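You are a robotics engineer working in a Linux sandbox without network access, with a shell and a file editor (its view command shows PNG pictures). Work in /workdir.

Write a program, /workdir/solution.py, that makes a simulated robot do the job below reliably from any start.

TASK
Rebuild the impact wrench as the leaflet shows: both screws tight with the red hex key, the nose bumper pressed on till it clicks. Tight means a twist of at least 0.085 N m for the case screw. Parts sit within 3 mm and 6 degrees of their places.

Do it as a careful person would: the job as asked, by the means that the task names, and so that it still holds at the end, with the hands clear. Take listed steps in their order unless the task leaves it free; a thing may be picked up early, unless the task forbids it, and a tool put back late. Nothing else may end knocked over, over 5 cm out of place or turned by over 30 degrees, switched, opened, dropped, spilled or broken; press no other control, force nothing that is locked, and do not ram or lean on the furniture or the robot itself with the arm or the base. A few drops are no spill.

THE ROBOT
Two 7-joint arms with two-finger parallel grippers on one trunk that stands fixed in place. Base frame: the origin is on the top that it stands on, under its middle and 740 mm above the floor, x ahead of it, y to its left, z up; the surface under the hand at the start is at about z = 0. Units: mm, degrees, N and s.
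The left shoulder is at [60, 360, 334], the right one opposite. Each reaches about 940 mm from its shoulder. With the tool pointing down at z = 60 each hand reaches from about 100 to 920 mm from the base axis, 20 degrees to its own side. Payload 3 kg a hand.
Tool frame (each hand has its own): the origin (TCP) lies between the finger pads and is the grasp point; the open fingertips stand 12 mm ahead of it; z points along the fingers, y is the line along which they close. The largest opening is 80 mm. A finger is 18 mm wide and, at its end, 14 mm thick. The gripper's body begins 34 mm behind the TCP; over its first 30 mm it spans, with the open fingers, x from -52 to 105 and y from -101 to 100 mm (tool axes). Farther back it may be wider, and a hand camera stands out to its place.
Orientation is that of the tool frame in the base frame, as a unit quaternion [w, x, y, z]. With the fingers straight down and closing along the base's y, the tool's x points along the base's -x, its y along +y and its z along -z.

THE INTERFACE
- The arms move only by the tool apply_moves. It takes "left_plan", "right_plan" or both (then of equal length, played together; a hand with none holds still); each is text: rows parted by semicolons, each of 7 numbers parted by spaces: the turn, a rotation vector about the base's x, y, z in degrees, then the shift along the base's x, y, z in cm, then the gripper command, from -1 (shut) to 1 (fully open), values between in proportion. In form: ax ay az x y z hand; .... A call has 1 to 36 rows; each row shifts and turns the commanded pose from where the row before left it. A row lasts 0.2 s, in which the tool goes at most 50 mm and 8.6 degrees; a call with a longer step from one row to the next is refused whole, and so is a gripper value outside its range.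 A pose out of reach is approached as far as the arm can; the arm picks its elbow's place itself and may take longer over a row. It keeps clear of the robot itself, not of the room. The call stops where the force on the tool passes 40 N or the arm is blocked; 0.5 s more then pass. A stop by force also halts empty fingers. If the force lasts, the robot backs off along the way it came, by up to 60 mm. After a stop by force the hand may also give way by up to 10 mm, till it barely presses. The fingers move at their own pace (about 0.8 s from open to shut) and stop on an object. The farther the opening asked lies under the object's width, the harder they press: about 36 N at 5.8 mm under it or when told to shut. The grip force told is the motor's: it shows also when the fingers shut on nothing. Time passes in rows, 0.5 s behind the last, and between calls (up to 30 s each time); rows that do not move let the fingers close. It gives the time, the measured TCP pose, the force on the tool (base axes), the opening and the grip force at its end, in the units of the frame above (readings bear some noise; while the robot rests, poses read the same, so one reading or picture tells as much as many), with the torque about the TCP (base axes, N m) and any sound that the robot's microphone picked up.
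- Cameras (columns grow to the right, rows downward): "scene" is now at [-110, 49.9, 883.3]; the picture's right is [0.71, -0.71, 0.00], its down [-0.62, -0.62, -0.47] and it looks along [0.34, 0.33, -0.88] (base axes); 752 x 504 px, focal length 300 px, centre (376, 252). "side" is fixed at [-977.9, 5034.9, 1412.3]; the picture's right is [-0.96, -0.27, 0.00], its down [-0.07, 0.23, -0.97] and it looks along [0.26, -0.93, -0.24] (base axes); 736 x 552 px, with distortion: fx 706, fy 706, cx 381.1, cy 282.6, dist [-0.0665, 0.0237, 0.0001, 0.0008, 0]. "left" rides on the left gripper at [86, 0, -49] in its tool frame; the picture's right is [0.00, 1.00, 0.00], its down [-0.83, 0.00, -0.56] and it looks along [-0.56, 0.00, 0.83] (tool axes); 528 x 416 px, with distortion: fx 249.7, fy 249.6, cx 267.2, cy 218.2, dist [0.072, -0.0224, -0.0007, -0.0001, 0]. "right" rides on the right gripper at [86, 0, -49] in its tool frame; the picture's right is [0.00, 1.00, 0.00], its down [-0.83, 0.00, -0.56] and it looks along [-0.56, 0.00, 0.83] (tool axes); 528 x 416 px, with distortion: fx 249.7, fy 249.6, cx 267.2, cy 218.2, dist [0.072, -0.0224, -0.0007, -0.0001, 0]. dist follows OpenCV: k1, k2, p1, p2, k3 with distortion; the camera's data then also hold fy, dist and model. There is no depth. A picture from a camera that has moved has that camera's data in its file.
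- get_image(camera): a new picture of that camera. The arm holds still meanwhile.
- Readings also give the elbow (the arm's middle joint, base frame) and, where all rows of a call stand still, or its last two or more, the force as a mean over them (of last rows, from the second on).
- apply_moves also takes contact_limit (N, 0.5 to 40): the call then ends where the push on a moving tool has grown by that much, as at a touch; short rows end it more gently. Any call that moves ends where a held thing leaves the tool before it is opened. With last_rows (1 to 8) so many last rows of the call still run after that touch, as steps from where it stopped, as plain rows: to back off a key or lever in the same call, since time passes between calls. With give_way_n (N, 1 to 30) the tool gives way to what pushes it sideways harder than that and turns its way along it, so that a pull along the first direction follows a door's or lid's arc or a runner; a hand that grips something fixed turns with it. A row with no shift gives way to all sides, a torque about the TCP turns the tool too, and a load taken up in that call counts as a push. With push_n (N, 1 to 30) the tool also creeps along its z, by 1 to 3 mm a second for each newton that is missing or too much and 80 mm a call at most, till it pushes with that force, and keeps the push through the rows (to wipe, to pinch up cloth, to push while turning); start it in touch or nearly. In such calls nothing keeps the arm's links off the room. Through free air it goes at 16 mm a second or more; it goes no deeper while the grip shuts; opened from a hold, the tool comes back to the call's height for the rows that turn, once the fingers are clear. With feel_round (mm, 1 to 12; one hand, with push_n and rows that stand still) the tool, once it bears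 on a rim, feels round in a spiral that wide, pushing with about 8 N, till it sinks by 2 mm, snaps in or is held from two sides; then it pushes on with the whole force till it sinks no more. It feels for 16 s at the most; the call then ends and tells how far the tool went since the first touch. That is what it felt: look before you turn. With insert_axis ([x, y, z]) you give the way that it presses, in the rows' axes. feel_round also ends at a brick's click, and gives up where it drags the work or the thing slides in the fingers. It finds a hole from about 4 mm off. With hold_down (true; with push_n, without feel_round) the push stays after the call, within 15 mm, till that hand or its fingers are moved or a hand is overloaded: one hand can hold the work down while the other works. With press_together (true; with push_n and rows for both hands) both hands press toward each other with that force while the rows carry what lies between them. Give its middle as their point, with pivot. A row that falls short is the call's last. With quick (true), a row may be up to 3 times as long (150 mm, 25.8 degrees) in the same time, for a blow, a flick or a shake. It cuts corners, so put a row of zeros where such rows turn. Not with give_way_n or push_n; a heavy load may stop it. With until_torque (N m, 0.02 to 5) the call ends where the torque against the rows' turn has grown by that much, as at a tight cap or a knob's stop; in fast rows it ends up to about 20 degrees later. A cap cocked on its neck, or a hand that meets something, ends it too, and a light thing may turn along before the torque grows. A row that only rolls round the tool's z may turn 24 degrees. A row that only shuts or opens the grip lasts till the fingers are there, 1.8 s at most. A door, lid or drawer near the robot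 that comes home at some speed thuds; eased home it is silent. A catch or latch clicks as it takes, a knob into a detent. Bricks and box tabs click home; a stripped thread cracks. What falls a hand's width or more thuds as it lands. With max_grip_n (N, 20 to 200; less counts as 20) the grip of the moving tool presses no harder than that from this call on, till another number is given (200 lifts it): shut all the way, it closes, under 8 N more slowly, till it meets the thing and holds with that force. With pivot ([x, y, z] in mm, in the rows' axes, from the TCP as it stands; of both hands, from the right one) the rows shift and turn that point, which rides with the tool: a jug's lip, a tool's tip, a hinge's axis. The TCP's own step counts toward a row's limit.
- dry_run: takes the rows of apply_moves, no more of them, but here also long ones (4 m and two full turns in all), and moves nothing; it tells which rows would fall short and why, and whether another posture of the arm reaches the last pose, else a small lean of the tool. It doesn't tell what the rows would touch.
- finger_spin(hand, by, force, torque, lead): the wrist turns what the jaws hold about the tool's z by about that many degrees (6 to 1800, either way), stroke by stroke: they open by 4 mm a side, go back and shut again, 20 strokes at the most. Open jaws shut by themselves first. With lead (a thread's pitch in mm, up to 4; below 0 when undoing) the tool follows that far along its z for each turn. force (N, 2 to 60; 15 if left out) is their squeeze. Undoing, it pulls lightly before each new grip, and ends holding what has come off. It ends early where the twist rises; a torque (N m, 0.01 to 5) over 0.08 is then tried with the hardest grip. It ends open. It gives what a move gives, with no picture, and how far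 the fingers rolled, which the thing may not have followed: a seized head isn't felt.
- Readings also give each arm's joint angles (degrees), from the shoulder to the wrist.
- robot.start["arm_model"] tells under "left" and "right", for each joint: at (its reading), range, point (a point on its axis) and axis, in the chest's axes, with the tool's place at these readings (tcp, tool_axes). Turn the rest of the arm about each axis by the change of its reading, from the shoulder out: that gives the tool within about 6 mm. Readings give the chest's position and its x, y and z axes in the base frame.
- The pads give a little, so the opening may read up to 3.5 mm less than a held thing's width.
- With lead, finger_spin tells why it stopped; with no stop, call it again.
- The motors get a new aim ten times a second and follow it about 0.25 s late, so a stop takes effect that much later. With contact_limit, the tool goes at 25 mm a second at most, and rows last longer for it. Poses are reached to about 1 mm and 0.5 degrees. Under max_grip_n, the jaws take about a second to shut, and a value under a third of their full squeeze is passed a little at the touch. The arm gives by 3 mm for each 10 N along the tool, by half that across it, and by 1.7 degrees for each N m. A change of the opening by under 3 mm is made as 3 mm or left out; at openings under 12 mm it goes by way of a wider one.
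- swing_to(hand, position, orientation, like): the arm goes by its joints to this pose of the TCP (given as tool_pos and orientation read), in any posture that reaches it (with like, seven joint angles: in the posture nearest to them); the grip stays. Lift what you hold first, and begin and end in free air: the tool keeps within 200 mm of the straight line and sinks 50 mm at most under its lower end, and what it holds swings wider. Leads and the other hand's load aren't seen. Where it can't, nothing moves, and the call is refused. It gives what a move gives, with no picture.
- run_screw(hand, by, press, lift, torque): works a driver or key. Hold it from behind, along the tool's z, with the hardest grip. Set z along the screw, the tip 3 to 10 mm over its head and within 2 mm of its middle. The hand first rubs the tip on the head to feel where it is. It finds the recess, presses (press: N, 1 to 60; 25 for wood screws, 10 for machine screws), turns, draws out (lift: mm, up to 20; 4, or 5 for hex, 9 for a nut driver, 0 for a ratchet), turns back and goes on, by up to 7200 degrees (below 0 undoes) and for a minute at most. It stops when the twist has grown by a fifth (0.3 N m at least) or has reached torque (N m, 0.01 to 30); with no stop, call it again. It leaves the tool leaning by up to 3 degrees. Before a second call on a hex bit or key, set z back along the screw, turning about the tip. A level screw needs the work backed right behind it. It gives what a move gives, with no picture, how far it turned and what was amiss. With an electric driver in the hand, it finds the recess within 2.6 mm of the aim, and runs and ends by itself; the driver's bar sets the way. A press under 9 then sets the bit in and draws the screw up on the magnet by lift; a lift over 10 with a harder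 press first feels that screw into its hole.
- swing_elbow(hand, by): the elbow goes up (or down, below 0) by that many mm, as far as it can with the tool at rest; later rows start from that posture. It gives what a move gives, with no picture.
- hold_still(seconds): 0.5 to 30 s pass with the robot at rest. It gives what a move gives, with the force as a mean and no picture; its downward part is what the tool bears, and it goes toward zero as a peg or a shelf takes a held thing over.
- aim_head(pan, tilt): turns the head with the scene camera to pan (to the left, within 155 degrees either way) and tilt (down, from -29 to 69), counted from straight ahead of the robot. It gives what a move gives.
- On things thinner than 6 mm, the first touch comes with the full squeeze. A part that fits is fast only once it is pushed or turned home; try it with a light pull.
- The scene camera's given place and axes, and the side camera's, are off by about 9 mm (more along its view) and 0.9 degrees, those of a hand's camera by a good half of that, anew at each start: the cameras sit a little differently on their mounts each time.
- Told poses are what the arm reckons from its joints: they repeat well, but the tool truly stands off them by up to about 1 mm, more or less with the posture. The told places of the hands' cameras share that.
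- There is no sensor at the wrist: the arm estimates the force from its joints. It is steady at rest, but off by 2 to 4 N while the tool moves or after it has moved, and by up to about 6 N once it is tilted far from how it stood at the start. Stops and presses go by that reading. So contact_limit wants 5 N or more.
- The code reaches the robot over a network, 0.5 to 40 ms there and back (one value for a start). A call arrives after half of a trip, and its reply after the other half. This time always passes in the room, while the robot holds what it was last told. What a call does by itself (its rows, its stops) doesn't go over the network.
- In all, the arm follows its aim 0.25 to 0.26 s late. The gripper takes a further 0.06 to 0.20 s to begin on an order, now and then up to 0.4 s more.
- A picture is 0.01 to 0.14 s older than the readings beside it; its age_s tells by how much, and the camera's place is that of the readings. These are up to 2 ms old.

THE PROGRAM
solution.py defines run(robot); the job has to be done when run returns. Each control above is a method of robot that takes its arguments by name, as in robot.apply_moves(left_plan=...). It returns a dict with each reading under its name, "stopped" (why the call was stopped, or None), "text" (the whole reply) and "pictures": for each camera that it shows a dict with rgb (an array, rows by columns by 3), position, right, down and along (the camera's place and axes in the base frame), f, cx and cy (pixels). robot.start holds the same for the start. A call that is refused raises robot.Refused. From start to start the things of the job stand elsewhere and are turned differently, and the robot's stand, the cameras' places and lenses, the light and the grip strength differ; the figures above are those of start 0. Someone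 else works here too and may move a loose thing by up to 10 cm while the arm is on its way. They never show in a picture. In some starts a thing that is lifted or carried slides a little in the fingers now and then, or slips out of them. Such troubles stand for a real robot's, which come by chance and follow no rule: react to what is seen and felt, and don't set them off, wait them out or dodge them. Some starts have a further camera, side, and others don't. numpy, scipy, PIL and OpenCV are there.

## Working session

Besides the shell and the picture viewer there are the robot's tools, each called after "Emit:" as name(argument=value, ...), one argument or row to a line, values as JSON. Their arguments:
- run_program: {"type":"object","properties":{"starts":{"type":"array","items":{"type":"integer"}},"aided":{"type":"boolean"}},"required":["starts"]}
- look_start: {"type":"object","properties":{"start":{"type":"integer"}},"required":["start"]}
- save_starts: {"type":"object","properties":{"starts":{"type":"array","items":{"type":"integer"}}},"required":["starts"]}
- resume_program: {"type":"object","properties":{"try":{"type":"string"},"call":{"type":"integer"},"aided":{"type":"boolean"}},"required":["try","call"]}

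Start 0 reads:
time: 0.0
left_tool_pos: [399.5, 557.3, 381.2]
left_orientation: [0.0, -0.001, 1.0, -0.001]
left_contact_force: [0.0, 0.0, 0.0]
left_wrist_torque: [0.0, 0.0, 0.0]
left_finger_gap: 79.9
left_finger_force: 0.1
left_joint angles: [-29.0, -29.4, -1.0, 140.6, -0.4, 68.9, -29.6]
left_elbow: [-14.1, 321.1, 649.9]
right_tool_pos: [484.2, 27.5, 313.3]
right_orientation: [0.0, 0.0, 1.0, 0.0]
right_contact_force: [0.0, 0.0, 0.0]
right_wrist_torque: [0.0, 0.0, 0.0]
right_finger_gap: 79.9
right_finger_force: 0.2
right_joint angles: [38.3, 5.6, 4.3, 114.4, -0.5, 60.0, 42.7]
right_elbow: [145.0, -285.0, 640.9]
chest position: [0.0, -0.0, 334.0]
chest axes: [[1.0, 0.0, 0.0], [0.0, 1.0, 0.0], [0.0, 0.0, 1.0]]
head pan, tilt: [44.9, 61.7]
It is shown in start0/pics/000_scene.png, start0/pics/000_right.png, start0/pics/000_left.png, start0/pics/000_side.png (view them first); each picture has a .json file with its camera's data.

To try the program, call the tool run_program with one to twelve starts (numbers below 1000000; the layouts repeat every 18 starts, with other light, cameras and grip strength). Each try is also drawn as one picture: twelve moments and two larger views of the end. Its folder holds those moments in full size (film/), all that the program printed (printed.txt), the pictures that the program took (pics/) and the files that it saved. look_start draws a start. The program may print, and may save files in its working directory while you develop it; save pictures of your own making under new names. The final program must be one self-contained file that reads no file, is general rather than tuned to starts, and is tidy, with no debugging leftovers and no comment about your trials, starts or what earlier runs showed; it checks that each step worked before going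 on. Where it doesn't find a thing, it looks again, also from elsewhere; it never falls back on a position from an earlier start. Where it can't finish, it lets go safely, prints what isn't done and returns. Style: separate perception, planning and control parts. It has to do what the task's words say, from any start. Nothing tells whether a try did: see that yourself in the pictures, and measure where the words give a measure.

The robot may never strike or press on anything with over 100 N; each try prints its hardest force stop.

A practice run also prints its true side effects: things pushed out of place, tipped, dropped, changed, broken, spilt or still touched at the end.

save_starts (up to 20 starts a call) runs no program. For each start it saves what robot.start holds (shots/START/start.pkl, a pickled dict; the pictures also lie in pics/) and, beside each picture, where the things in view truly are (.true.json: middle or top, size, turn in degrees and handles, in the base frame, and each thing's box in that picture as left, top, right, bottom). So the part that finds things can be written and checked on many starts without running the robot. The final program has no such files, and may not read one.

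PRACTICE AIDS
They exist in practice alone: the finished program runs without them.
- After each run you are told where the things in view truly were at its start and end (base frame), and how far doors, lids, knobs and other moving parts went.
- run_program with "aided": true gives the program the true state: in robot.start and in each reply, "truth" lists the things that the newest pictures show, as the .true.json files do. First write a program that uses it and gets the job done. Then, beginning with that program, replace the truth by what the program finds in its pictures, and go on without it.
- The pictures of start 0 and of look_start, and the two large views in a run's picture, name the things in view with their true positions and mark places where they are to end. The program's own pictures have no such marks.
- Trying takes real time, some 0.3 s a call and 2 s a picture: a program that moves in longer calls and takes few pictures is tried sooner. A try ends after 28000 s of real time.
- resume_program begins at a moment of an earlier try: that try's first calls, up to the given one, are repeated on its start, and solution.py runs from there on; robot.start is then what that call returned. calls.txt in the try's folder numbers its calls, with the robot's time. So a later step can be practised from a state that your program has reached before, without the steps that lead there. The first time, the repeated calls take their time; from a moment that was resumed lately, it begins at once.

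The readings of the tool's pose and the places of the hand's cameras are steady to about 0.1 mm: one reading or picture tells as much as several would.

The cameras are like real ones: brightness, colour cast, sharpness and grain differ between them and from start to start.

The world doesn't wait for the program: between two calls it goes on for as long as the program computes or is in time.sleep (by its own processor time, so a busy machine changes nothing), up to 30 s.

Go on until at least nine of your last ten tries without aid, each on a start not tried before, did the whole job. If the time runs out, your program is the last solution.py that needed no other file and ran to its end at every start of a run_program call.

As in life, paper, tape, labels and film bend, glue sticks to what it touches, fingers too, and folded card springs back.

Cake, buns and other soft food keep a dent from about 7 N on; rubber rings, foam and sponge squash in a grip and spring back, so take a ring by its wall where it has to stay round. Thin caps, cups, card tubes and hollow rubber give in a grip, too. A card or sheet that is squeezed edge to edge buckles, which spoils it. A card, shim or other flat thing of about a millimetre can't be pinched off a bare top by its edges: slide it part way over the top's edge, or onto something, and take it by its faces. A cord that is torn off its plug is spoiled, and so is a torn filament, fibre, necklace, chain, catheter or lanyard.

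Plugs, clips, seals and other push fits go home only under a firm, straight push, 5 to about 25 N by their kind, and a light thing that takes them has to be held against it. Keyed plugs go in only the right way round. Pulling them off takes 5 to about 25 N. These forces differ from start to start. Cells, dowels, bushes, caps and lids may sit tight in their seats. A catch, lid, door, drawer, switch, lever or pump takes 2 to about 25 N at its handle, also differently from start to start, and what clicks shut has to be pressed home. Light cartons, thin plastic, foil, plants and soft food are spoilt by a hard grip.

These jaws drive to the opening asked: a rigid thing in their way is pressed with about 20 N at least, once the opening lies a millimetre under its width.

```bash
cd /workdir; ls -laR . | head -50; cat start0/pics/*.json; nproc; free -g; python3 -c "import cv2, numpy, scipy; print(cv2.__version__, numpy.__version__, scipy.__version__)"; pip list 2>/dev/null
```

```text
.:
total 16
drwxr-xr-x  4 agent agent 4096 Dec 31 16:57 .
drwxr-xr-x 22 root  root  4096 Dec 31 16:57 ..
drwxr-xr-x  2 agent agent 4096 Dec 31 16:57 pics
drwxr-xr-x  3 agent agent 4096 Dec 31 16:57 start0

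./pics:
total 8
drwxr-xr-x 2 agent agent 4096 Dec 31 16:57 .
drwxr-xr-x 4 agent agent 4096 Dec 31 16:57 ..

./start0:
total 12
drwxr-xr-x 3 agent agent 4096 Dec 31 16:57 .
drwxr-xr-x 4 agent agent 4096 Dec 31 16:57 ..
drwxr-xr-x 2 agent agent 4096 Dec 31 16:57 pics

./start0/pics:
total 1712
drwxr-xr-x 2 agent agent   4096 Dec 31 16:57 .
drwxr-xr-x 3 agent agent   4096 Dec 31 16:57 ..
-rw-r--r-- 1 agent agent    271 Jan  1  1970 000_left.json
-rw-r--r-- 1 agent agent 268180 Jan  1  1970 000_left.png
-rw-r--r-- 1 agent agent    271 Jan  1  1970 000_right.json
-rw-r--r-- 1 agent agent 291299 Jan  1  1970 000_right.png
-rw-r--r-- 1 agent agent    194 Jan  1  1970 000_scene.json
-rw-r--r-- 1 agent agent 522604 Jan  1  1970 000_scene.png
-rw-r--r-- 1 agent agent    276 Jan  1  1970 000_side.json
-rw-r--r-- 1 agent agent 636867 Jan  1  1970 000_side.png
{"position": [313.6, 556.9, 431.0], "right": [-0.0023, 1.0, -0.0024], "down": [0.8271, 0.0033, 0.562], "along": [0.562, -0.0006, -0.8271], "f": 249.7, "cx": 267.2, "cy": 218.2, "fy": 249.6, "dist": [0.072, -0.0224, -0.0007, -0.0001, 0], "model": "radial", "age_s": 0.023}{"position": [398.1, 27.2, 362.4], "right": [-0.0008, 1.0, -0.0004], "down": [0.8272, 0.0009, 0.5619], "along": [0.5619, 0.0001, -0.8272], "f": 249.7, "cx": 267.2, "cy": 218.2, "fy": 249.6, "dist": [0.072, -0.0224, -0.0007, -0.0001, 0], "model": "radial", "age_s": 0.038}{"position": [-110.0, 49.9, 883.3], "right": [0.7058, -0.7084, 0.0], "down": [-0.624, -0.6217, -0.4733], "along": [0.3353, 0.3341, -0.8809], "f": 299.5, "cx": 376.0, "cy": 252.0, "age_s": 0.043}{"position": [-977.9, 5034.9, 1412.3], "right": [-0.9633, -0.2683, 0.0], "down": [-0.065, 0.2335, -0.9702], "along": [0.2603, -0.9346, -0.2424], "f": 706.0, "cx": 381.1, "cy": 282.6, "fy": 706.0, "dist": [-0.0665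, 0.0237, 0.0001, 0.0008, 0], "model": "radial", "age_s": 0.067}2
               total        used        free      shared  buff/cache   available
Mem:               3           0           3           0           0           3
Swap:              0           0           0
4.12.0 2.3.5 1.16.1
```

View /workdir/start0/pics/000_scene.png

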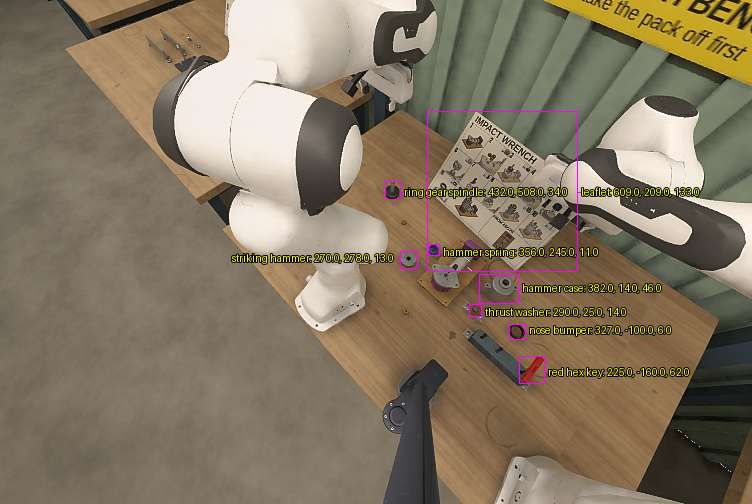

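View /workdir/start0/pics/000_right.png

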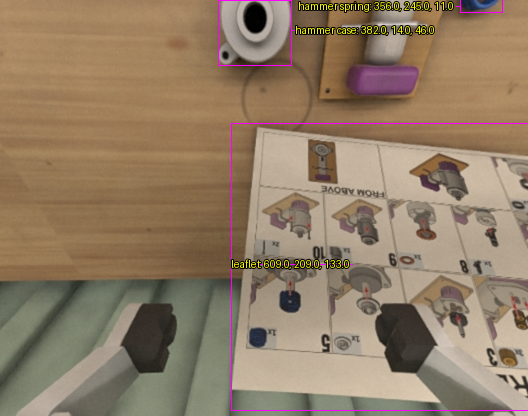

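View /workdir/start0/pics/000_left.png

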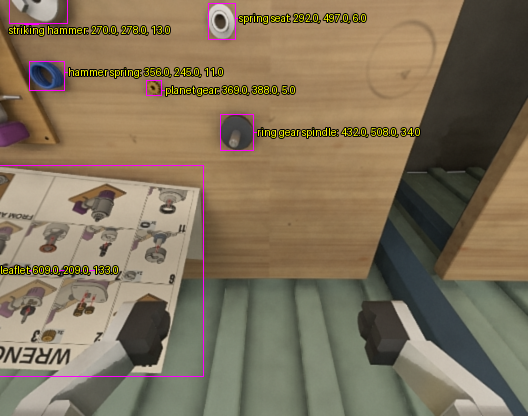

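View /workdir/start0/pics/000_side.png

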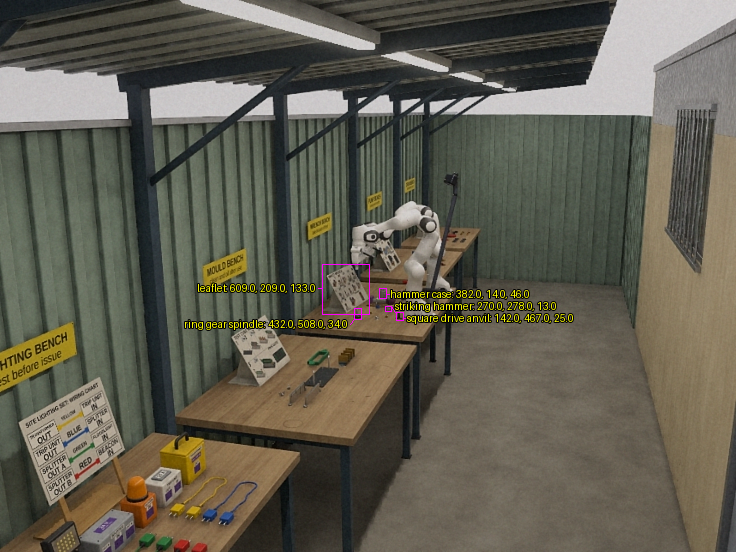

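Emit:
save_starts(
  starts=[0,1,2,3,4,5,6,7,8,9,10,11,12,13,14,15,16,17],
)

```text
shots/0: start.pkl, pics/000_scene.true.json, pics/000_right.true.json, pics/000_left.true.json, pics/000_side.true.json
shots/1: start.pkl, pics/000_scene.true.json, pics/000_right.true.json, pics/000_left.true.json, pics/000_side.true.json
shots/2: start.pkl, pics/000_scene.true.json, pics/000_right.true.json, pics/000_left.true.json, pics/000_side.true.json
shots/3: start.pkl, pics/000_scene.true.json, pics/000_right.true.json, pics/000_left.true.json, pics/000_side.true.json
shots/4: start.pkl, pics/000_scene.true.json, pics/000_right.true.json, pics/000_left.true.json, pics/000_side.true.json
shots/5: start.pkl, pics/000_scene.true.json, pics/000_right.true.json, pics/000_left.true.json, pics/000_side.true.json
shots/6: start.pkl, pics/000_scene.true.json, pics/000_right.true.json, pics/000_left.true.json, pics/000_side.true.json
shots/7: start.pkl, pics/000_scene.true.json, pics/000_right.true.json, pics/000_left.true.json, pics/000_side.true.json
shots/8: start.pkl, pics/000_scene.true.json, pics/000_right.true.json, pics/000_left.true.json, pics/000_side.true.json
shots/9: start.pkl, pics/000_scene.true.json, pics/000_right.true.json, pics/000_left.true.json, pics/000_side.true.json
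shots/10: start.pkl, pics/000_scene.true.json, pics/000_right.true.json, pics/000_left.true.json, pics/000_side.true.json
shots/11: start.pkl, pics/000_scene.true.json, pics/000_right.true.json, pics/000_left.true.json, pics/000_side.true.json
shots/12: start.pkl, pics/000_scene.true.json, pics/000_right.true.json, pics/000_left.true.json, pics/000_side.true.json
shots/13: start.pkl, pics/000_scene.true.json, pics/000_right.true.json, pics/000_left.true.json, pics/000_side.true.json
shots/14: start.pkl, pics/000_scene.true.json, pics/000_right.true.json, pics/000_left.true.json, pics/000_side.true.json
shots/15: start.pkl, pics/000_scene.true.json, pics/000_right.true.json, pics/000_left.true.json, pics/000_side.true.json
shots/16: start.pkl, pics/000_scene.true.json, pics/000_right.true.json, pics/000_left.true.json, pics/000_side.true.json
shots/17: start.pkl, pics/000_scene.true.json, pics/000_right.true.json, pics/000_left.true.json, pics/000_side.true.json
```

```bash
cd /workdir; ls shots/0/pics; for c in scene right left side; do echo == $c; cat shots/0/pics/000_$c.true.json; echo; done; python3 -c "
import pickle
d=pickle.load(open('shots/0/start.pkl','rb'))
for k,v in d.items():
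    if k=='pictures':
        for c,p in v.items(): print(c,{a:(b if a!='rgb' else b.shape) for a,b in p.items()})
    else: print(k,repr(v))
"
```

```text
000_left.json
000_left.png
000_left.true.json
000_right.json
000_right.png
000_right.true.json
000_scene.json
000_scene.png
000_scene.true.json
000_side.json
000_side.png
000_side.true.json
== scene
{"time_s": 0.0, "things": [{"name": "planet gear", "centre": [369.0, 388.0, 5.0], "size": [17.0, 17.0, 10.0], "yaw": -153.0, "tilt": 0, "foot_top_z": [0.0, 10.0]}, {"name": "ring gear spindle", "centre": [432.0, 508.0, 34.0], "size": [54.0, 54.0, 68.0], "yaw": -16.0, "tilt": 0, "foot_top_z": [0.0, 68.0], "box": [385, 181, 400, 199]}, {"name": "spring seat", "centre": [292.0, 497.0, 6.0], "size": [36.0, 36.0, 12.0], "yaw": 2.0, "tilt": 0, "foot_top_z": [0.0, 12.0]}, {"name": "hammer spring", "centre": [356.0, 245.0, 11.0], "size": [33.0, 33.0, 22.0], "yaw": -99.0, "tilt": 0, "foot_top_z": [0.0, 22.0], "box": [428, 244, 439, 255]}, {"name": "striking hammer", "centre": [270.0, 278.0, 13.0], "size": [52.0, 52.0, 26.0], "yaw": 108.0, "tilt": 0, "foot_top_z": [0.0, 27.0], "box": [400, 251, 417, 268]}, {"name": "square drive anvil", "centre": [142.0, 467.0, 25.0], "size": [22.0, 47.0, 49.0], "yaw": 94.0, "tilt": 0, "foot_top_z": [0.0, 49.0]}, {"name": "thrust washer", "centre": [290.0, 25.0, 14.0], "size": [36.0, 36.0, 3.0], "yaw": -90.0, "tilt": 0, "foot_top_z": [12.0, 15.0], "box": [469, 304, 481, 316]}, {"name": "hammer case", "centre": [382.0, 14.0, 46.0], "size": [97.0, 62.0, 91.0], "yaw": -49.0, "tilt": 0, "foot_top_z": [0.0, 91.0], "box": [479, 274, 518, 303]}, {"name": "nose bumper", "centre": [327.0, -100.0, 6.0], "size": [43.0, 43.0, 12.0], "yaw": 65.0, "tilt": 0, "foot_top_z": [0.0, 13.0], "box": [509, 324, 525, 339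]}, {"name": "leaflet", "centre": [609.0, 209.0, 133.0], "size": [420.0, 193.0, 265.0], "yaw": -97.0, "tilt": 0, "foot_top_z": [0.0, 265.0], "box": [427, 111, 577, 271]}, {"name": "red hex key", "centre": [225.0, -160.0, 62.0], "size": [78.0, 15.0, 116.0], "yaw": 0.0, "tilt": 0, "foot_top_z": [4.0, 120.0], "box": [519, 356, 544, 383]}]}
== right
{"time_s": 0.0, "things": [{"name": "planet gear", "centre": [369.0, 388.0, 5.0], "size": [17.0, 17.0, 10.0], "yaw": -153.0, "tilt": 0, "foot_top_z": [0.0, 10.0]}, {"name": "ring gear spindle", "centre": [432.0, 508.0, 34.0], "size": [54.0, 54.0, 68.0], "yaw": -16.0, "tilt": 0, "foot_top_z": [0.0, 68.0]}, {"name": "spring seat", "centre": [292.0, 497.0, 6.0], "size": [36.0, 36.0, 12.0], "yaw": 2.0, "tilt": 0, "foot_top_z": [0.0, 12.0]}, {"name": "hammer spring", "centre": [356.0, 245.0, 11.0], "size": [33.0, 33.0, 22.0], "yaw": -99.0, "tilt": 0, "foot_top_z": [0.0, 22.0], "box": [460, -4, 502, 12]}, {"name": "striking hammer", "centre": [270.0, 278.0, 13.0], "size": [52.0, 52.0, 26.0], "yaw": 108.0, "tilt": 0, "foot_top_z": [0.0, 27.0]}, {"name": "square drive anvil", "centre": [142.0, 467.0, 25.0], "size": [22.0, 47.0, 49.0], "yaw": 94.0, "tilt": 0, "foot_top_z": [0.0, 49.0]}, {"name": "thrust washer", "centre": [290.0, 25.0, 14.0], "size": [36.0, 36.0, 3.0], "yaw": -90.0, "tilt": 0, "foot_top_z": [12.0, 15.0]}, {"name": "hammer case", "centre": [382.0, 14.0, 46.0], "size": [97.0, 62.0, 91.0], "yaw": -49.0, "tilt": 0, "foot_top_z": [0.0, 91.0], "box": [218, 0, 291, 65]}, {"name": "nose bumper", "centre": [327.0, -100.0, 6.0], "size": [43.0, 43.0, 12.0], "yaw": 65.0, "tilt": 0, "foot_top_z": [0.0, 13.0]}, {"name": "leaflet", "centre": [609.0, 209.0, 133.0], "size": [420.0, 193.0, 265.0], "yaw": -97.0, "tilt": 0, "foot_top_z": [0.0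, 265.0], "box": [231, 123, 547, 410]}, {"name": "red hex key", "centre": [225.0, -160.0, 62.0], "size": [78.0, 15.0, 116.0], "yaw": 0.0, "tilt": 0, "foot_top_z": [4.0, 120.0]}]}
== left
{"time_s": 0.0, "things": [{"name": "planet gear", "centre": [369.0, 388.0, 5.0], "size": [17.0, 17.0, 10.0], "yaw": -153.0, "tilt": 0, "foot_top_z": [0.0, 10.0], "box": [146, 80, 161, 95]}, {"name": "ring gear spindle", "centre": [432.0, 508.0, 34.0], "size": [54.0, 54.0, 68.0], "yaw": -16.0, "tilt": 0, "foot_top_z": [0.0, 68.0], "box": [220, 114, 253, 150]}, {"name": "spring seat", "centre": [292.0, 497.0, 6.0], "size": [36.0, 36.0, 12.0], "yaw": 2.0, "tilt": 0, "foot_top_z": [0.0, 12.0], "box": [208, 3, 235, 39]}, {"name": "hammer spring", "centre": [356.0, 245.0, 11.0], "size": [33.0, 33.0, 22.0], "yaw": -99.0, "tilt": 0, "foot_top_z": [0.0, 22.0], "box": [29, 61, 64, 90]}, {"name": "striking hammer", "centre": [270.0, 278.0, 13.0], "size": [52.0, 52.0, 26.0], "yaw": 108.0, "tilt": 0, "foot_top_z": [0.0, 27.0], "box": [9, -4, 67, 23]}, {"name": "square drive anvil", "centre": [142.0, 467.0, 25.0], "size": [22.0, 47.0, 49.0], "yaw": 94.0, "tilt": 0, "foot_top_z": [0.0, 49.0]}, {"name": "thrust washer", "centre": [290.0, 25.0, 14.0], "size": [36.0, 36.0, 3.0], "yaw": -90.0, "tilt": 0, "foot_top_z": [12.0, 15.0]}, {"name": "hammer case", "centre": [382.0, 14.0, 46.0], "size": [97.0, 62.0, 91.0], "yaw": -49.0, "tilt": 0, "foot_top_z": [0.0, 91.0]}, {"name": "nose bumper", "centre": [327.0, -100.0, 6.0], "size": [43.0, 43.0, 12.0], "yaw": 65.0, "tilt": 0, "foot_top_z": [0.0, 13.0]}, {"name": "leaflet", "centre": [609.0, 209.0, 133.0], "size": [420.0, 193.0, 265.0], "yaw": -97.0, "tilt": 0, "foot_top_z": [0.0, 265.0], "box": [-12, 165, 203, 376]}, {"name": "red hex key", "centre": [225.0,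 -160.0, 62.0], "size": [78.0, 15.0, 116.0], "yaw": 0.0, "tilt": 0, "foot_top_z": [4.0, 120.0]}]}
== side
{"time_s": 0.0, "things": [{"name": "planet gear", "centre": [369.0, 388.0, 5.0], "size": [17.0, 17.0, 10.0], "yaw": -153.0, "tilt": 0, "foot_top_z": [0.0, 10.0]}, {"name": "ring gear spindle", "centre": [432.0, 508.0, 34.0], "size": [54.0, 54.0, 68.0], "yaw": -16.0, "tilt": 0, "foot_top_z": [0.0, 68.0], "box": [354, 308, 361, 319]}, {"name": "spring seat", "centre": [292.0, 497.0, 6.0], "size": [36.0, 36.0, 12.0], "yaw": 2.0, "tilt": 0, "foot_top_z": [0.0, 12.0]}, {"name": "hammer spring", "centre": [356.0, 245.0, 11.0], "size": [33.0, 33.0, 22.0], "yaw": -99.0, "tilt": 0, "foot_top_z": [0.0, 22.0]}, {"name": "striking hammer", "centre": [270.0, 278.0, 13.0], "size": [52.0, 52.0, 26.0], "yaw": 108.0, "tilt": 0, "foot_top_z": [0.0, 27.0], "box": [385, 306, 391, 311]}, {"name": "square drive anvil", "centre": [142.0, 467.0, 25.0], "size": [22.0, 47.0, 49.0], "yaw": 94.0, "tilt": 0, "foot_top_z": [0.0, 49.0], "box": [396, 312, 403, 320]}, {"name": "thrust washer", "centre": [290.0, 25.0, 14.0], "size": [36.0, 36.0, 3.0], "yaw": -90.0, "tilt": 0, "foot_top_z": [12.0, 15.0]}, {"name": "hammer case", "centre": [382.0, 14.0, 46.0], "size": [97.0, 62.0, 91.0], "yaw": -49.0, "tilt": 0, "foot_top_z": [0.0, 91.0], "box": [379, 288, 386, 298]}, {"name": "nose bumper", "centre": [327.0, -100.0, 6.0], "size": [43.0, 43.0, 12.0], "yaw": 65.0, "tilt": 0, "foot_top_z": [0.0, 13.0]}, {"name": "leaflet", "centre": [609.0, 209.0, 133.0], "size": [420.0, 193.0, 265.0], "yaw": -97.0, "tilt": 0, "foot_top_z": [0.0, 265.0], "box": [322, 264, 369, 314]}, {"name": "red hex key", "centre": [225.0, -160.0, 62.0], "size": [78.0, 15.0, 116.0], "yaw": 0.0, "tilt": 0, "foot_top_z": [4.0, 120.0]}]}
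stopped None
text 'time: 0.0\nleft_tool_pos: [399.5, 557.3, 381.2]\nleft_orientation: [0.0, -0.001, 1.0, -0.001]\nleft_contact_force: [0.0, 0.0, 0.0]\nleft_wrist_torque: [0.0, 0.0, 0.0]\nleft_finger_gap: 79.9\nleft_finger_force: 0.1\nleft_joint angles: [-29.0, -29.4, -1.0, 140.6, -0.4, 68.9, -29.6]\nleft_elbow: [-14.1, 321.1, 649.9]\nright_tool_pos: [484.2, 27.5, 313.3]\nright_orientation: [0.0, 0.0, 1.0, 0.0]\nright_contact_force: [0.0, 0.0, 0.0]\nright_wrist_torque: [0.0, 0.0, 0.0]\nright_finger_gap: 79.9\nright_finger_force: 0.2\nright_joint angles: [38.3, 5.6, 4.3, 114.4, -0.5, 60.0, 42.7]\nright_elbow: [145.0, -285.0, 640.9]\nchest position: [0.0, -0.0, 334.0]\nchest axes: [[1.0, 0.0, 0.0], [0.0, 1.0, 0.0], [0.0, 0.0, 1.0]]\nhead pan, tilt: [44.9, 61.7]'
time 0.0
left_tool_pos [399.5, 557.3, 381.2]
left_orientation [0.0, -0.001, 1.0, -0.001]
left_contact_force [0.0, 0.0, 0.0]
left_wrist_torque [0.0, 0.0, 0.0]
left_finger_gap 79.9
left_finger_force 0.1
left_joint angles [-29.0, -29.4, -1.0, 140.6, -0.4, 68.9, -29.6]
left_elbow [-14.1, 321.1, 649.9]
right_tool_pos [484.2, 27.5, 313.3]
right_orientation [0.0, 0.0, 1.0, 0.0]
right_contact_force [0.0, 0.0, 0.0]
right_wrist_torque [0.0, 0.0, 0.0]
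right_finger_gap 79.9
right_finger_force 0.2
right_joint angles [38.3, 5.6, 4.3, 114.4, -0.5, 60.0, 42.7]
right_elbow [145.0, -285.0, 640.9]
chest position [0.0, -0.0, 334.0]
chest axes [[1.0, 0.0, 0.0], [0.0, 1.0, 0.0], [0.0, 0.0, 1.0]]
head pan, tilt [44.9, 61.7]
scene {'position': array([-110. ,   49.9,  883.3]), 'right': array([ 0.7058, -0.7084,  0.    ]), 'down': array([-0.624 , -0.6217, -0.4733]), 'along': array([ 0.3353,  0.3341, -0.8809]), 'f': 299.5, 'cx': 376.0, 'cy': 252.0, 'age_s': 0.043, 'rgb': (504, 752, 3)}
right {'position': array([398.1,  27.2, 362.4]), 'right': array([-8.e-04,  1.e+00, -4.e-04]), 'down': array([0.8272, 0.0009, 0.5619]), 'along': array([ 5.619e-01,  1.000e-04, -8.272e-01]), 'f': 249.7, 'cx': 267.2, 'cy': 218.2, 'fy': 249.6, 'dist': array([ 0.072 , -0.0224, -0.0007, -0.0001,  0.    ]), 'model': 'radial', 'age_s': 0.038, 'rgb': (416, 528, 3)}
left {'position': array([313.6, 556.9, 431. ]), 'right': array([-0.0023,  1.    , -0.0024]), 'down': array([0.8271, 0.0033, 0.562 ]), 'along': array([ 5.620e-01, -6.000e-04, -8.271e-01]), 'f': 249.7, 'cx': 267.2, 'cy': 218.2, 'fy': 249.6, 'dist': array([ 0.072 , -0.0224, -0.0007, -0.0001,  0.    ]), 'model': 'radial', 'age_s': 0.023, 'rgb': (416, 528, 3)}
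side {'position': array([-977.9, 5034.9, 1412.3]), 'right': array([-0.9633, -0.2683,  0.    ]), 'down': array([-0.065 ,  0.2335, -0.9702]), 'along': array([ 0.2603, -0.9346, -0.2424]), 'f': 706.0, 'cx': 381.1, 'cy': 282.6, 'fy': 706.0, 'dist': array([-0.0665,  0.0237,  0.0001,  0.0008,  0.    ]), 'model': 'radial', 'age_s': 0.067, 'rgb': (552, 736, 3)}
arm_model {'left': {'at': [-28.99, -29.41, -1.02, 140.56, -0.42, 68.85, -29.61], 'range': [[-164.0, 164.0], [-99.0, 99.0], [-164.0, 164.0], [6.0, 174.0], [-164.0, 164.0], [-33.0, 179.0], [-209.0, 119.0]], 'point': [[60.0, 360.0, 0.0], [60.0, 360.0, 0.0], [-75.7, 284.8, 275.3], [-13.6, 320.9, 315.8], [323.0, 513.7, 254.2], [323.0, 513.7, 254.2], [399.5, 557.2, 147.1]], 'axis': [[0.0, 0.0, -1.0], [-0.4847, 0.8747, 0.0], [0.4295, 0.238, -0.8712], [-0.4982, 0.867, -0.0088], [-0.8102, -0.4619, 0.361], [-0.496, 0.8684, -0.002], [-0.0009, 0.0018, 1.0]], 'slides': [False, False, False, False, False, False, False], 'tcp': [399.6, 557.0, 47.1], 'tool_axes': [[-1.0, -0.0021, -0.0009], [-0.0021, 1.0, -0.0018], [0.0009, -0.0018, -1.0]]}, 'right': {'at': [38.28, 5.58, 4.25, 114.4, -0.49, 60.02, 42.72], 'range': [[-164.0, 164.0], [-99.0, 99.0], [-164.0, 164.0], [6.0, 174.0], [-164.0, 164.0], [-33.0, 179.0], [-209.0, 119.0]], 'point': [[60.0, -360.0, 0.0], [60.0, -360.0, 0.0], [84.1, -341.0, 314.5], [144.6, -285.5, 306.5], [419.6, -32.2, 186.3], [419.6, -32.2, 186.3], [484.3, 27.6, 79.3]], 'axis': [[0.0, 0.0, 1.0], [-0.6195, 0.785, 0.0], [0.0763, 0.0602, 0.9953], [-0.6757, 0.7372, 0.0072], [0.6362, 0.5881, -0.4994], [-0.6788, 0.7343, -0.0002], [0.0004, 0.0002, -1.0]], 'slides': [False, False, False, False, False, False, False], 'tcp': [484.3, 27.6, -20.7], 'tool_axes': [[-1.0, -0.0006, -0.0004], [-0.0006, 1.0, 0.0002], [0.0004, 0.0002, -1.0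]]}}
```

```bash
cd /workdir; python3 -c "
import json,pickle
for s in range(18):
    d=pickle.load(open(f'shots/{s}/start.pkl','rb'))
    print('==',s,d['left_tool_pos'],d['right_tool_pos'],d['head pan, tilt'],list(d['pictures']),d['pictures']['scene']['position'],d['pictures']['scene']['f'],d['pictures']['left']['f'],d['pictures']['left']['rgb'].shape, d['left_elbow'], d['chest position'])
    t=json.load(open(f'shots/{s}/pics/000_scene.true.json'))
    print('   ', '; '.join(f\"{x['name']} {[int(c) for c in x['centre']]} {int(x['yaw'])}\" for x in t['things']))
"
python3 -c "
from PIL import Image
for k in range(3):
    W=Image.new('RGB',(752*2,504*3))
    for i in range(6):
        W.paste(Image.open(f'/workdir/shots/{k*6+i}/pics/000_scene.png'),((i%2)*752,(i//2)*504))
    W.save(f'/workdir/m{k}.png')
"
```

```text
== 0 [399.5, 557.3, 381.2] [484.2, 27.5, 313.3] [44.9, 61.7] ['scene', 'right', 'left', 'side'] [-110.    49.9  883.3] 299.5 249.7 (416, 528, 3) [-14.1, 321.1, 649.9] [0.0, -0.0, 334.0]
    planet gear [369, 388, 5] -153; ring gear spindle [432, 508, 34] -16; spring seat [292, 497, 6] 2; hammer spring [356, 245, 11] -99; striking hammer [270, 278, 13] 108; square drive anvil [142, 467, 25] 94; thrust washer [290, 25, 14] -90; hammer case [382, 14, 46] -49; nose bumper [327, -100, 6] 65; leaflet [609, 209, 133] -97; red hex key [225, -160, 62] 0
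== 1 [557.6, 51.0, 353.9] [482.1, -350.2, 292.1] [-7.0, 65.6] ['scene', 'right', 'left', 'side'] [-95.2  -8.  878.8] 322.7 249.7 (416, 528, 3) [158.0, 303.0, 639.9] [0.0, -0.1, 333.9]
    planet gear [342, 286, 5] -98; planet gear [319, 37, 5] -115; planet gear [466, 53, 5] -98; ring gear spindle [253, 35, 34] 1; spring seat [264, 209, 6] -27; hammer spring [167, 55, 11] 23; striking hammer [394, -225, 13] 168; square drive anvil [428, 115, 25] -31; thrust washer [290, -225, 14] -90; hammer case [117, -171, 46] 116; nose bumper [376, -333, 6] -123; red hex key [225, -410, 62] 0; leaflet [669, -145, 133] -85
== 2 [510.5, 337.1, 275.1] [574.5, -191.6, 361.0] [9.0, 64.3] ['scene', 'right', 'left', 'side'] [-93.7  10.5 880.2] 389.8 249.7 (416, 528, 3) [72.9, 357.9, 660.0] [0.1, -0.0, 334.0]
    planet gear [488, 207, 5] 170; planet gear [204, -68, 5] -76; planet gear [524, 251, 5] -5; ring gear spindle [336, 144, 34] -145; spring seat [157, 127, 6] 157; hammer spring [102, 217, 11] -16; striking hammer [296, 279, 13] 177; square drive anvil [506, 84, 25] 147; thrust washer [290, -125, 14] -90; hammer case [379, -139, 46] -172; case screw [225, -185, 40] -90; case screw [225, -235, 40] -90; nose bumper [349, -284, 6] -13; leaflet [648, -86, 133] -91; red hex key [225, -310, 62] 0
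== 3 [509.1, 191.0, 288.8] [500.9, -229.6, 287.9] [3.1, 65.6] ['scene', 'right', 'left', 'side'] [-94.9   3.6 878.7] 359.9 249.7 (416, 528, 3) [89.2, 339.0, 658.9] [0.1, -0.0, 334.0]
    planet gear [439, 302, 5] 36; planet gear [178, -97, 5] 59; planet gear [249, 314, 5] -80; ring gear spindle [277, 156, 34] -15; spring seat [455, 249, 6] -81; hammer spring [357, 87, 11] -61; striking hammer [128, 69, 13] 69; square drive anvil [383, 146, 25] -81; thrust washer [290, -125, 14] -90; hammer case [428, -174, 46] 30; nose bumper [380, -304, 6] 151; leaflet [639, 85, 133] -92; red hex key [225, -310, 62] 0
== 4 [549.5, 384.7, 273.1] [578.0, -146.3, 321.1] [0.5, 65.0] ['scene', 'right', 'left', 'side'] [-9.400e+01  6.000e-01  8.794e+02] 283.6 249.7 (416, 528, 3) [111.0, 362.9, 657.2] [0.1, -0.1, 334.1]
    planet gear [342, -67, 5] -78; planet gear [267, 423, 5] 43; planet gear [375, 253, 5] -38; ring gear spindle [180, 171, 34] 32; spring seat [395, 355, 6] 111; hammer spring [207, 336, 11] 138; striking hammer [295, 260, 13] -59; square drive anvil [457, 284, 25] 90; thrust washer [290, -25, 14] -90; hammer case [404, -173, 46] -146; case screw [225, -85, 40] -90; case screw [225, -135, 40] -90; nose bumper [416, -25, 6] -149; leaflet [609, 131, 133] -89; red hex key [225, -210, 62] 0
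== 5 [596.9, -16.2, 349.2] [451.4, -405.1, 327.3] [8.3, 68.8] ['scene', 'right', 'left', 'side'] [-100.1    8.7  875.2] 375.4 249.7 (416, 528, 3) [208.9, 262.0, 608.0] [0.1, 0.2, 334.0]
    planet gear [347, -264, 5] -118; planet gear [230, 17, 5] -164; planet gear [322, 64, 5] -132; ring gear spindle [387, 24, 34] 171; spring seat [164, -22, 6] -73; hammer spring [171, 251, 11] 80; striking hammer [179, 139, 13] -146; square drive anvil [411, 97, 25] 143; thrust washer [290, -225, 14] -90; hammer case [419, -265, 46] 82; case screw [225, -285, 40] -90; case screw [225, -335, 40] -90; nose bumper [100, -226, 6] 10; leaflet [657, -159, 133] -96; red hex key [225, -410, 62] 0
== 6 [667.2, 183.3, 376.4] [563.8, -305.9, 361.6] [-2.9, 60.9] ['scene', 'right', 'left', 'side'] [-88.   -3.7 883.9] 337.3 249.7 (416, 528, 3) [209.1, 322.0, 621.9] [-0.1, 0.1, 334.1]
    planet gear [169, -58, 5] -123; planet gear [261, 234, 5] -21; planet gear [367, -90, 5] -95; ring gear spindle [112, -11, 34] -176; spring seat [277, 176, 6] -145; hammer spring [137, 122, 11] -83; striking hammer [433, 150, 13] -147; square drive anvil [239, 376, 25] -111; thrust washer [290, -125, 14] -90; hammer case [79, -158, 46] -163; case screw [225, -185, 40] -90; nose bumper [391, -225, 6] 94; leaflet [624, -55, 133] -87; red hex key [225, -310, 62] 0
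== 7 [635.5, 207.5, 348.9] [484.9, -231.0, 319.9] [-10.0, 68.1] ['scene', 'right', 'left', 'side'] [-99.4 -10.7 876. ] 355.5 249.7 (416, 528, 3) [180.1, 331.0, 636.9] [0.1, -0.1, 333.9]
    planet gear [333, 85, 5] -131; planet gear [296, 196, 5] -128; planet gear [212, 237, 5] -139; ring gear spindle [165, -89, 34] -102; spring seat [120, 70, 6] -105; hammer spring [533, 204, 11] 138; striking hammer [89, 198, 13] 148; square drive anvil [413, 236, 25] -128; thrust washer [290, -125, 14] -90; hammer case [428, -130, 46] -117; case screw [225, -185, 40] -90; case screw [225, -235, 40] -90; nose bumper [340, -304, 6] -8; leaflet [644, -57, 133] -88; red hex key [225, -310, 62] 0
== 8 [610.7, 300.7, 346.9] [513.9, -176.7, 373.2] [6.7, 64.4] ['scene', 'right', 'left', 'side'] [-93.5   7.9 880.1] 289.7 249.7 (416, 528, 3) [144.9, 350.9, 649.0] [0.0, 0.0, 334.1]
    planet gear [176, 58, 5] 53; planet gear [495, 120, 5] 45; planet gear [476, 302, 5] -18; ring gear spindle [186, 225, 34] -31; spring seat [264, 419, 6] 125; hammer spring [204, 332, 11] -144; striking hammer [379, 12, 13] -32; square drive anvil [185, 137, 25] 66; thrust washer [290, -25, 14] -90; hammer case [408, -295, 46] -101; case screw [225, -85, 40] -90; case screw [225, -135, 40] -90; nose bumper [387, -74, 6] -161; leaflet [653, -22, 133] -98; red hex key [225, -210, 62] 0
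== 9 [553.3, 80.8, 293.1] [484.7, -363.5, 282.1] [-14.3, 68.4] ['scene', 'right', 'left', 'side'] [-100.8  -15.1  875.6] 305.0 249.7 (416, 528, 3) [159.0, 306.0, 641.2] [-0.1, -0.1, 334.0]
    planet gear [491, 53, 5] 37; ring gear spindle [149, -251, 34] -38; spring seat [166, 53, 6] 146; hammer spring [83, 73, 11] -110; striking hammer [262, 212, 13] -115; square drive anvil [158, 281, 25] 173; thrust washer [290, -225, 14] -90; hammer case [166, -116, 46] -122; case screw [225, -285, 40] -90; case screw [225, -335, 40] -90; nose bumper [412, -257, 6] 42; leaflet [663, -81, 133] -95; red hex key [225, -410, 62] 0
== 10 [607.9, 51.4, 325.8] [535.9, -446.8, 368.8] [-0.3, 63.6] ['scene', 'right', 'left', 'side'] [-9.190e+01 -4.000e-01  8.811e+02] 285.9 249.7 (416, 528, 3) [199.9, 286.9, 620.0] [0.1, -0.1, 333.9]
    planet gear [143, 2, 5] -152; planet gear [345, -228, 5] 105; planet gear [192, -134, 5] -89; ring gear spindle [114, 147, 34] 54; spring seat [214, -33, 6] -40; hammer spring [306, 66, 11] -152; striking hammer [435, -234, 13] -138; square drive anvil [302, 139, 25] 22; thrust washer [290, -225, 14] -90; hammer case [401, 25, 46] -169; case screw [225, -285, 40] -90; case screw [225, -335, 40] -90; nose bumper [444, -373, 6] 79; leaflet [648, -82, 133] -81; red hex key [225, -410, 62] 0
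== 11 [410.1, 443.8, 373.6] [546.7, 98.6, 357.4] [32.4, 65.8] ['scene', 'right', 'left', 'side'] [-105.2   34.8  878.6] 330.2 249.7 (416, 528, 3) [-54.1, 337.0, 639.0] [-0.1, -0.0, 334.0]
    planet gear [179, 88, 5] -167; planet gear [374, 430, 5] 151; planet gear [419, 537, 5] -86; ring gear spindle [233, 499, 34] 161; spring seat [540, 426, 6] -71; hammer spring [442, 413, 11] -170; striking hammer [236, 314, 13] 144; square drive anvil [317, 337, 25] 120; thrust washer [290, 75, 14] -90; hammer case [373, -26, 46] -123; case screw [225, 15, 40] -90; case screw [225, -35, 40] -90; nose bumper [137, -58, 6] -41; leaflet [599, 152, 133] -88
== 12 [539.4, 277.9, 329.8] [621.7, -246.0, 292.8] [16.6, 66.6] ['scene', 'right', 'left', 'side'] [-98.9  18.3 877.6] 375.1 249.7 (416, 528, 3) [83.9, 352.0, 660.0] [0.2, -0.0, 333.9]
    planet gear [371, -75, 5] 157; planet gear [350, -134, 5] 44; planet gear [375, 148, 5] 106; ring gear spindle [198, -78, 34] 4; spring seat [293, 128, 6] -9; hammer spring [219, 326, 11] 53; striking hammer [380, 234, 13] -13; square drive anvil [214, 97, 25] -147; thrust washer [290, -125, 14] -90; hammer case [468, -111, 46] -143; case screw [225, -185, 40] -90; case screw [225, -235, 40] -90; nose bumper [96, 60, 6] 1; leaflet [657, -7, 133] -95; red hex key [225, -310, 62] 0
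== 13 [612.7, 16.1, 371.0] [471.1, -492.5, 295.1] [-6.3, 62.7] ['scene', 'right', 'left', 'side'] [-91.1  -7.7 882.1] 380.1 249.7 (416, 528, 3) [209.1, 273.9, 612.1] [0.0, -0.1, 333.8]
    planet gear [233, 81, 5] -104; planet gear [180, -75, 5] 46; planet gear [307, 69, 5] -124; ring gear spindle [172, -183, 34] 107; spring seat [90, 175, 6] -9; hammer spring [360, 279, 11] -112; striking hammer [338, 142, 13] -111; square drive anvil [247, 140, 25] 41; thrust washer [290, -225, 14] -90; hammer case [435, -348, 46] -98; case screw [225, -285, 40] -90; case screw [225, -335, 40] -90; nose bumper [322, -384, 6] -34; red hex key [225, -410, 62] 0; leaflet [620, -132, 133] -93
== 14 [449.5, 303.1, 365.0] [606.9, -192.1, 314.1] [17.1, 66.0] ['scene', 'right', 'left', 'side'] [-98.1  19.  878.4] 291.7 249.7 (416, 528, 3) [-19.0, 366.0, 651.0] [0.0, 0.1, 333.9]
    planet gear [352, -137, 5] 46; planet gear [403, 374, 5] 177; planet gear [460, 177, 5] -77; ring gear spindle [396, -48, 34] -23; spring seat [205, 315, 6] -49; hammer spring [475, 262, 11] -60; striking hammer [247, 229, 13] -87; square drive anvil [337, 175, 25] -20; thrust washer [290, -75, 14] -90; hammer case [153, -23, 46] 111; nose bumper [179, 93, 6] -162; leaflet [634, 129, 133] -96; red hex key [225, -260, 62] 0
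== 15 [555.2, 71.1, 290.1] [528.0, -367.2, 306.7] [-7.8, 65.2] ['scene', 'right', 'left', 'side'] [-94.8  -8.9 879.2] 363.5 249.7 (416, 528, 3) [163.9, 303.0, 637.9] [-0.2, 0.2, 334.0]
    planet gear [164, 170, 5] 9; planet gear [527, -54, 5] 62; planet gear [286, 190, 5] -177; ring gear spindle [193, -236, 35] -10; spring seat [513, 134, 6] 171; hammer spring [195, 57, 11] -115; striking hammer [366, 66, 13] -76; square drive anvil [447, 50, 25] -8; thrust washer [290, -225, 14] -90; hammer case [155, -111, 46] 70; case screw [225, -285, 40] -90; nose bumper [352, -245, 6] -119; leaflet [660, -168, 133] -90; red hex key [225, -410, 62] 0
== 16 [596.0, 158.4, 310.9] [517.6, -313.7, 362.6] [-13.6, 64.6] ['scene', 'right', 'left', 'side'] [-95.2 -15.7 879.9] 310.2 249.7 (416, 528, 3) [165.0, 322.9, 641.0] [-0.0, -0.0, 334.1]
    planet gear [122, 195, 5] 149; planet gear [277, 173, 5] 64; ring gear spindle [435, 144, 34] -14; spring seat [84, -43, 6] -25; hammer spring [186, 63, 11] 169; striking hammer [336, 31, 13] -59; square drive anvil [338, 168, 25] -29; thrust washer [290, -225, 14] -90; hammer case [455, -287, 46] 129; nose bumper [156, -172, 6] -156; leaflet [679, -120, 133] -89; red hex key [225, -410, 62] 0
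== 17 [535.0, 218.3, 363.8] [509.2, -233.1, 277.8] [-7.5, 64.5] ['scene', 'right', 'left', 'side'] [-93.7  -8.7 880. ] 325.1 249.7 (416, 528, 3) [82.0, 346.9, 660.0] [-0.1, 0.0, 333.9]
    planet gear [368, 61, 5] 155; planet gear [246, -4, 5] 156; planet gear [460, 84, 5] -154; ring gear spindle [368, 135, 34] 37; spring seat [126, 76, 6] -178; hammer spring [258, 74, 11] 169; striking hammer [369, 243, 13] 147; square drive anvil [233, 226, 25] 42; thrust washer [290, -225, 14] -90; hammer case [414, -254, 46] 59; nose bumper [76, -153, 6] -68; leaflet [623, -33, 133] -95; red hex key [225, -410, 62] 0
```

View /workdir/m0.png

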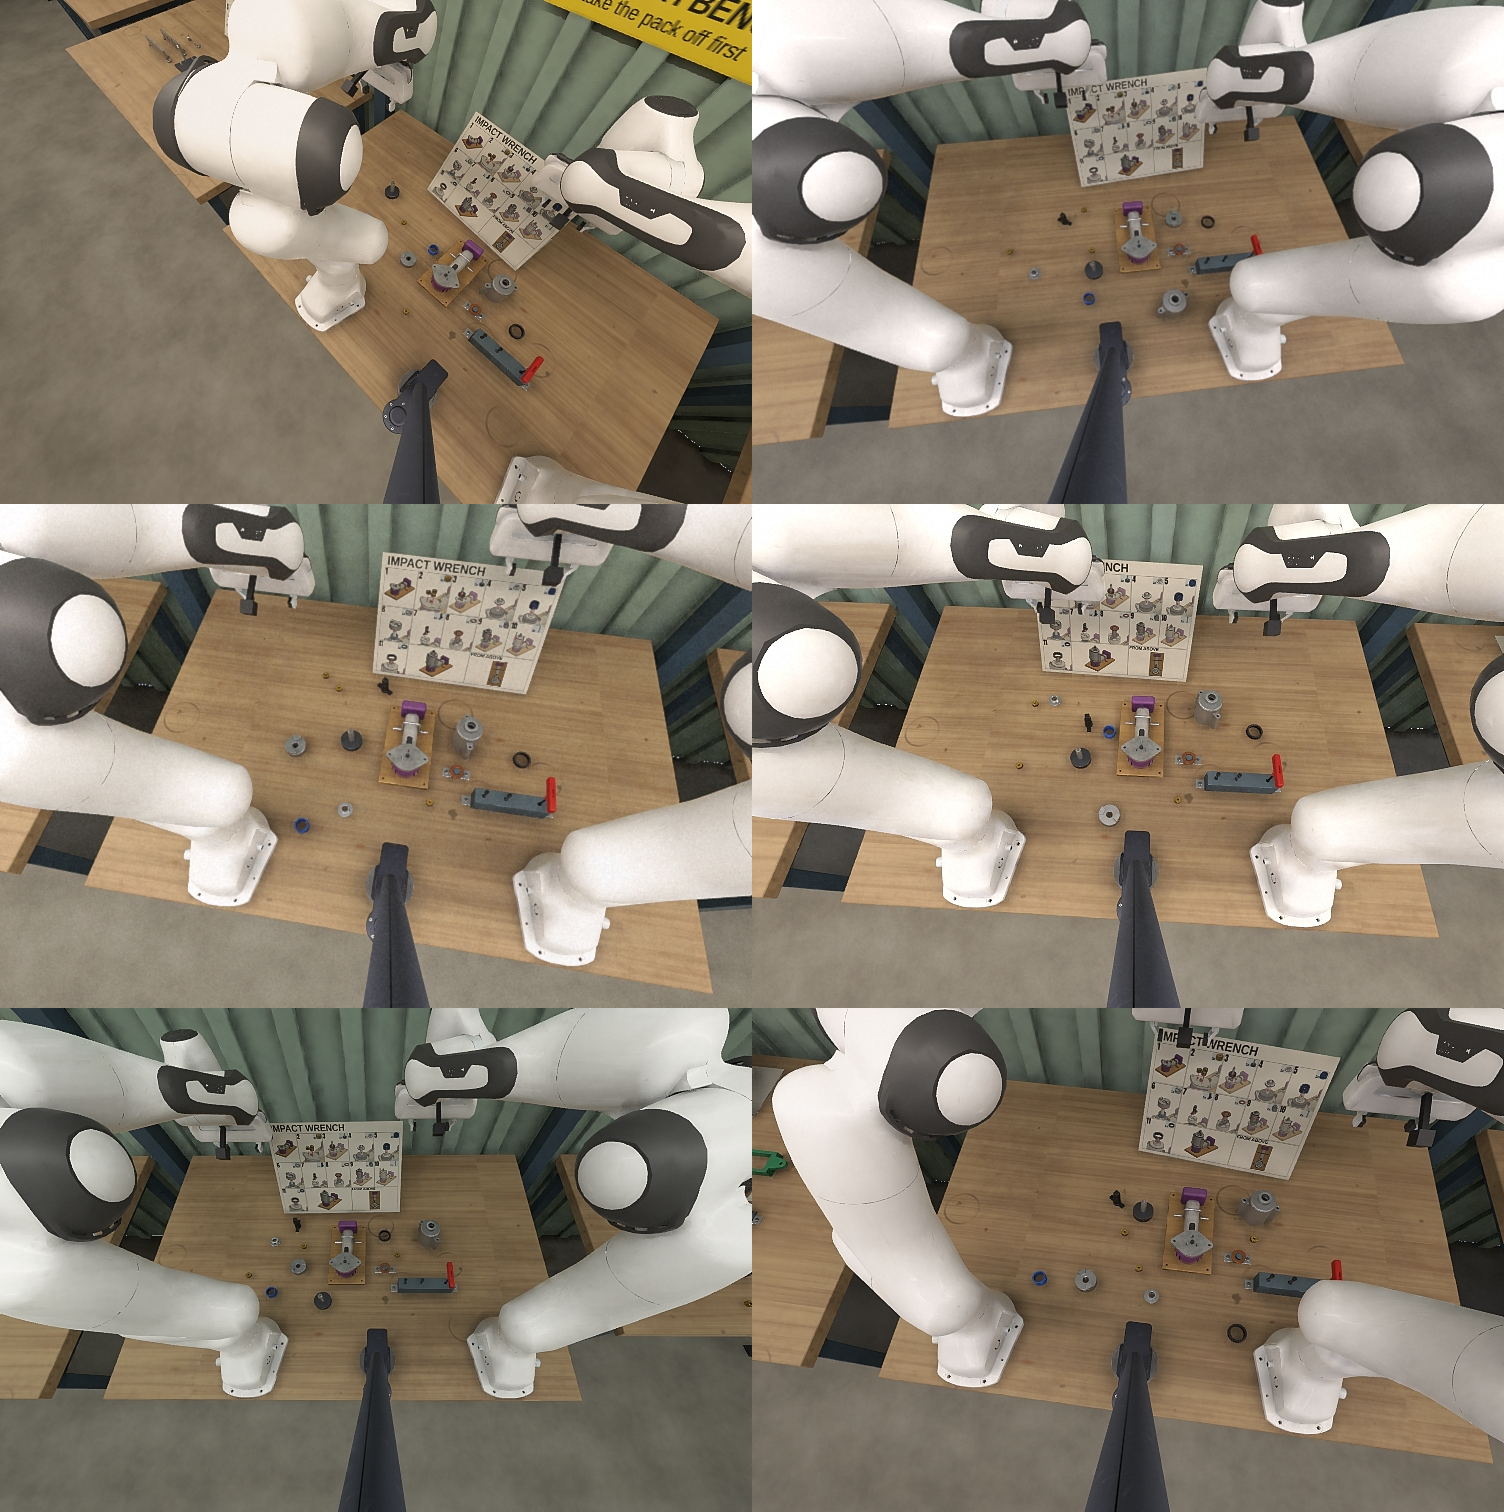

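```bash
mkdir -p /workdir/dev && cd /workdir && cat > dev/lib0.py <<'EOF'
import numpy as np, cv2, pickle, os, json, time
from scipy.spatial.transform import Rotation as Rot
CAMP=np.array([86.,0,-49]); 
DOWN=np.array([[-1.,0,0],[0,1,0],[0,0,-1]])
def Rz(a): return Rot.from_euler('z',a,degrees=True).as_matrix()
def Ry(a): return Rot.from_euler('y',a,degrees=True).as_matrix()
def Rx(a): return Rot.from_euler('x',a,degrees=True).as_matrix()
def q2R(q): return Rot.from_quat([q[1],q[2],q[3],q[0]]).as_matrix()
class Bot:
    def __init__(s,robot):
        s.r=robot; s.last=robot.start; s.g={'left':1.,'right':1.}; s.n=0
    def pose(s,h): return np.array(s.last[h+'_tool_pos']), q2R(s.last[h+'_orientation'])
    def rows(s,h,p,R,step=45,rstep=8):
        p0,R0=s.pose(h); d=np.array(p,float)-p0; w=Rot.from_matrix(R@R0.T).as_rotvec(degrees=True)
        n=int(max(1,np.ceil(np.linalg.norm(d)/step),np.ceil(np.linalg.norm(w)/rstep)))
        return [list(w/n)+list(d/n/10)+[s.g[h]]]*n
    def play(s,h,rows,**k):
        for i in range(0,len(rows),36):
            s.last=s.r.apply_moves(**{h+'_plan':'; '.join(' '.join('%.4f'%v for v in r) for r in rows[i:i+36])},**k)
            if s.last['stopped']: print('STOP',s.last['stopped']); break
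        return s.last
    def go(s,h,p,R=None,step=45,**k):
        if R is None: R=s.pose(h)[1]
        s.play(h,s.rows(h,p,R,step),**k)
        e=s.pose(h)[0]-p
        if np.linalg.norm(e)>2: print('go err',h,p,e)
        return s.last
    def camgo(s,h,c,R): return s.go(h,np.array(c)-R@CAMP,R)
    def pic(s,cam,name=None):
        r=s.r.get_image(camera=cam); p=r['pictures'][cam]
        s.n+=1
        d={k:v for k,v in r.items() if k!='pictures'}; d['pic']=p; d['cam']=cam
        pickle.dump(d,open('%03d_%s.pkl'%(s.n,name or cam),'wb'))
        return p
EOF
cat > dev/e1.py <<'EOF'
def run(robot):
    b=Bot(robot)
    print(os.getcwd(), os.listdir('.'), [a for a in dir(robot) if not a.startswith('_')])
    R=Ry(-22)@DOWN
    print(R[:,2])
    r=b.go('left',[400,400,300],DOWN)
    print(r['text'], list(r), list(r['pictures']))
    b.camgo('right',[400,-86,300],R); b.pic('right')
    print(robot.get_image(camera='right')['text'])
    for z,x in ((310,500),(230,465),(150,430)):
        for y in (40,-86,-210):
            b.camgo('right',[x,y,z],R); b.pic('right')
    b.camgo('right',[300,-86,330],DOWN); b.pic('right')
    b.camgo('right',[200,0,300],DOWN); b.pic('right')
    b.camgo('right',[200,0,230],DOWN); b.pic('right')
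    b.camgo('right',[250,0,230],DOWN); b.pic('right')
    b.camgo('right',[200,-125,200],DOWN); b.pic('right')
    b.camgo('right',[150,-235,230],DOWN); b.pic('right')
EOF
cat dev/lib0.py dev/e1.py > solution.py
```

```text
(no output)
```

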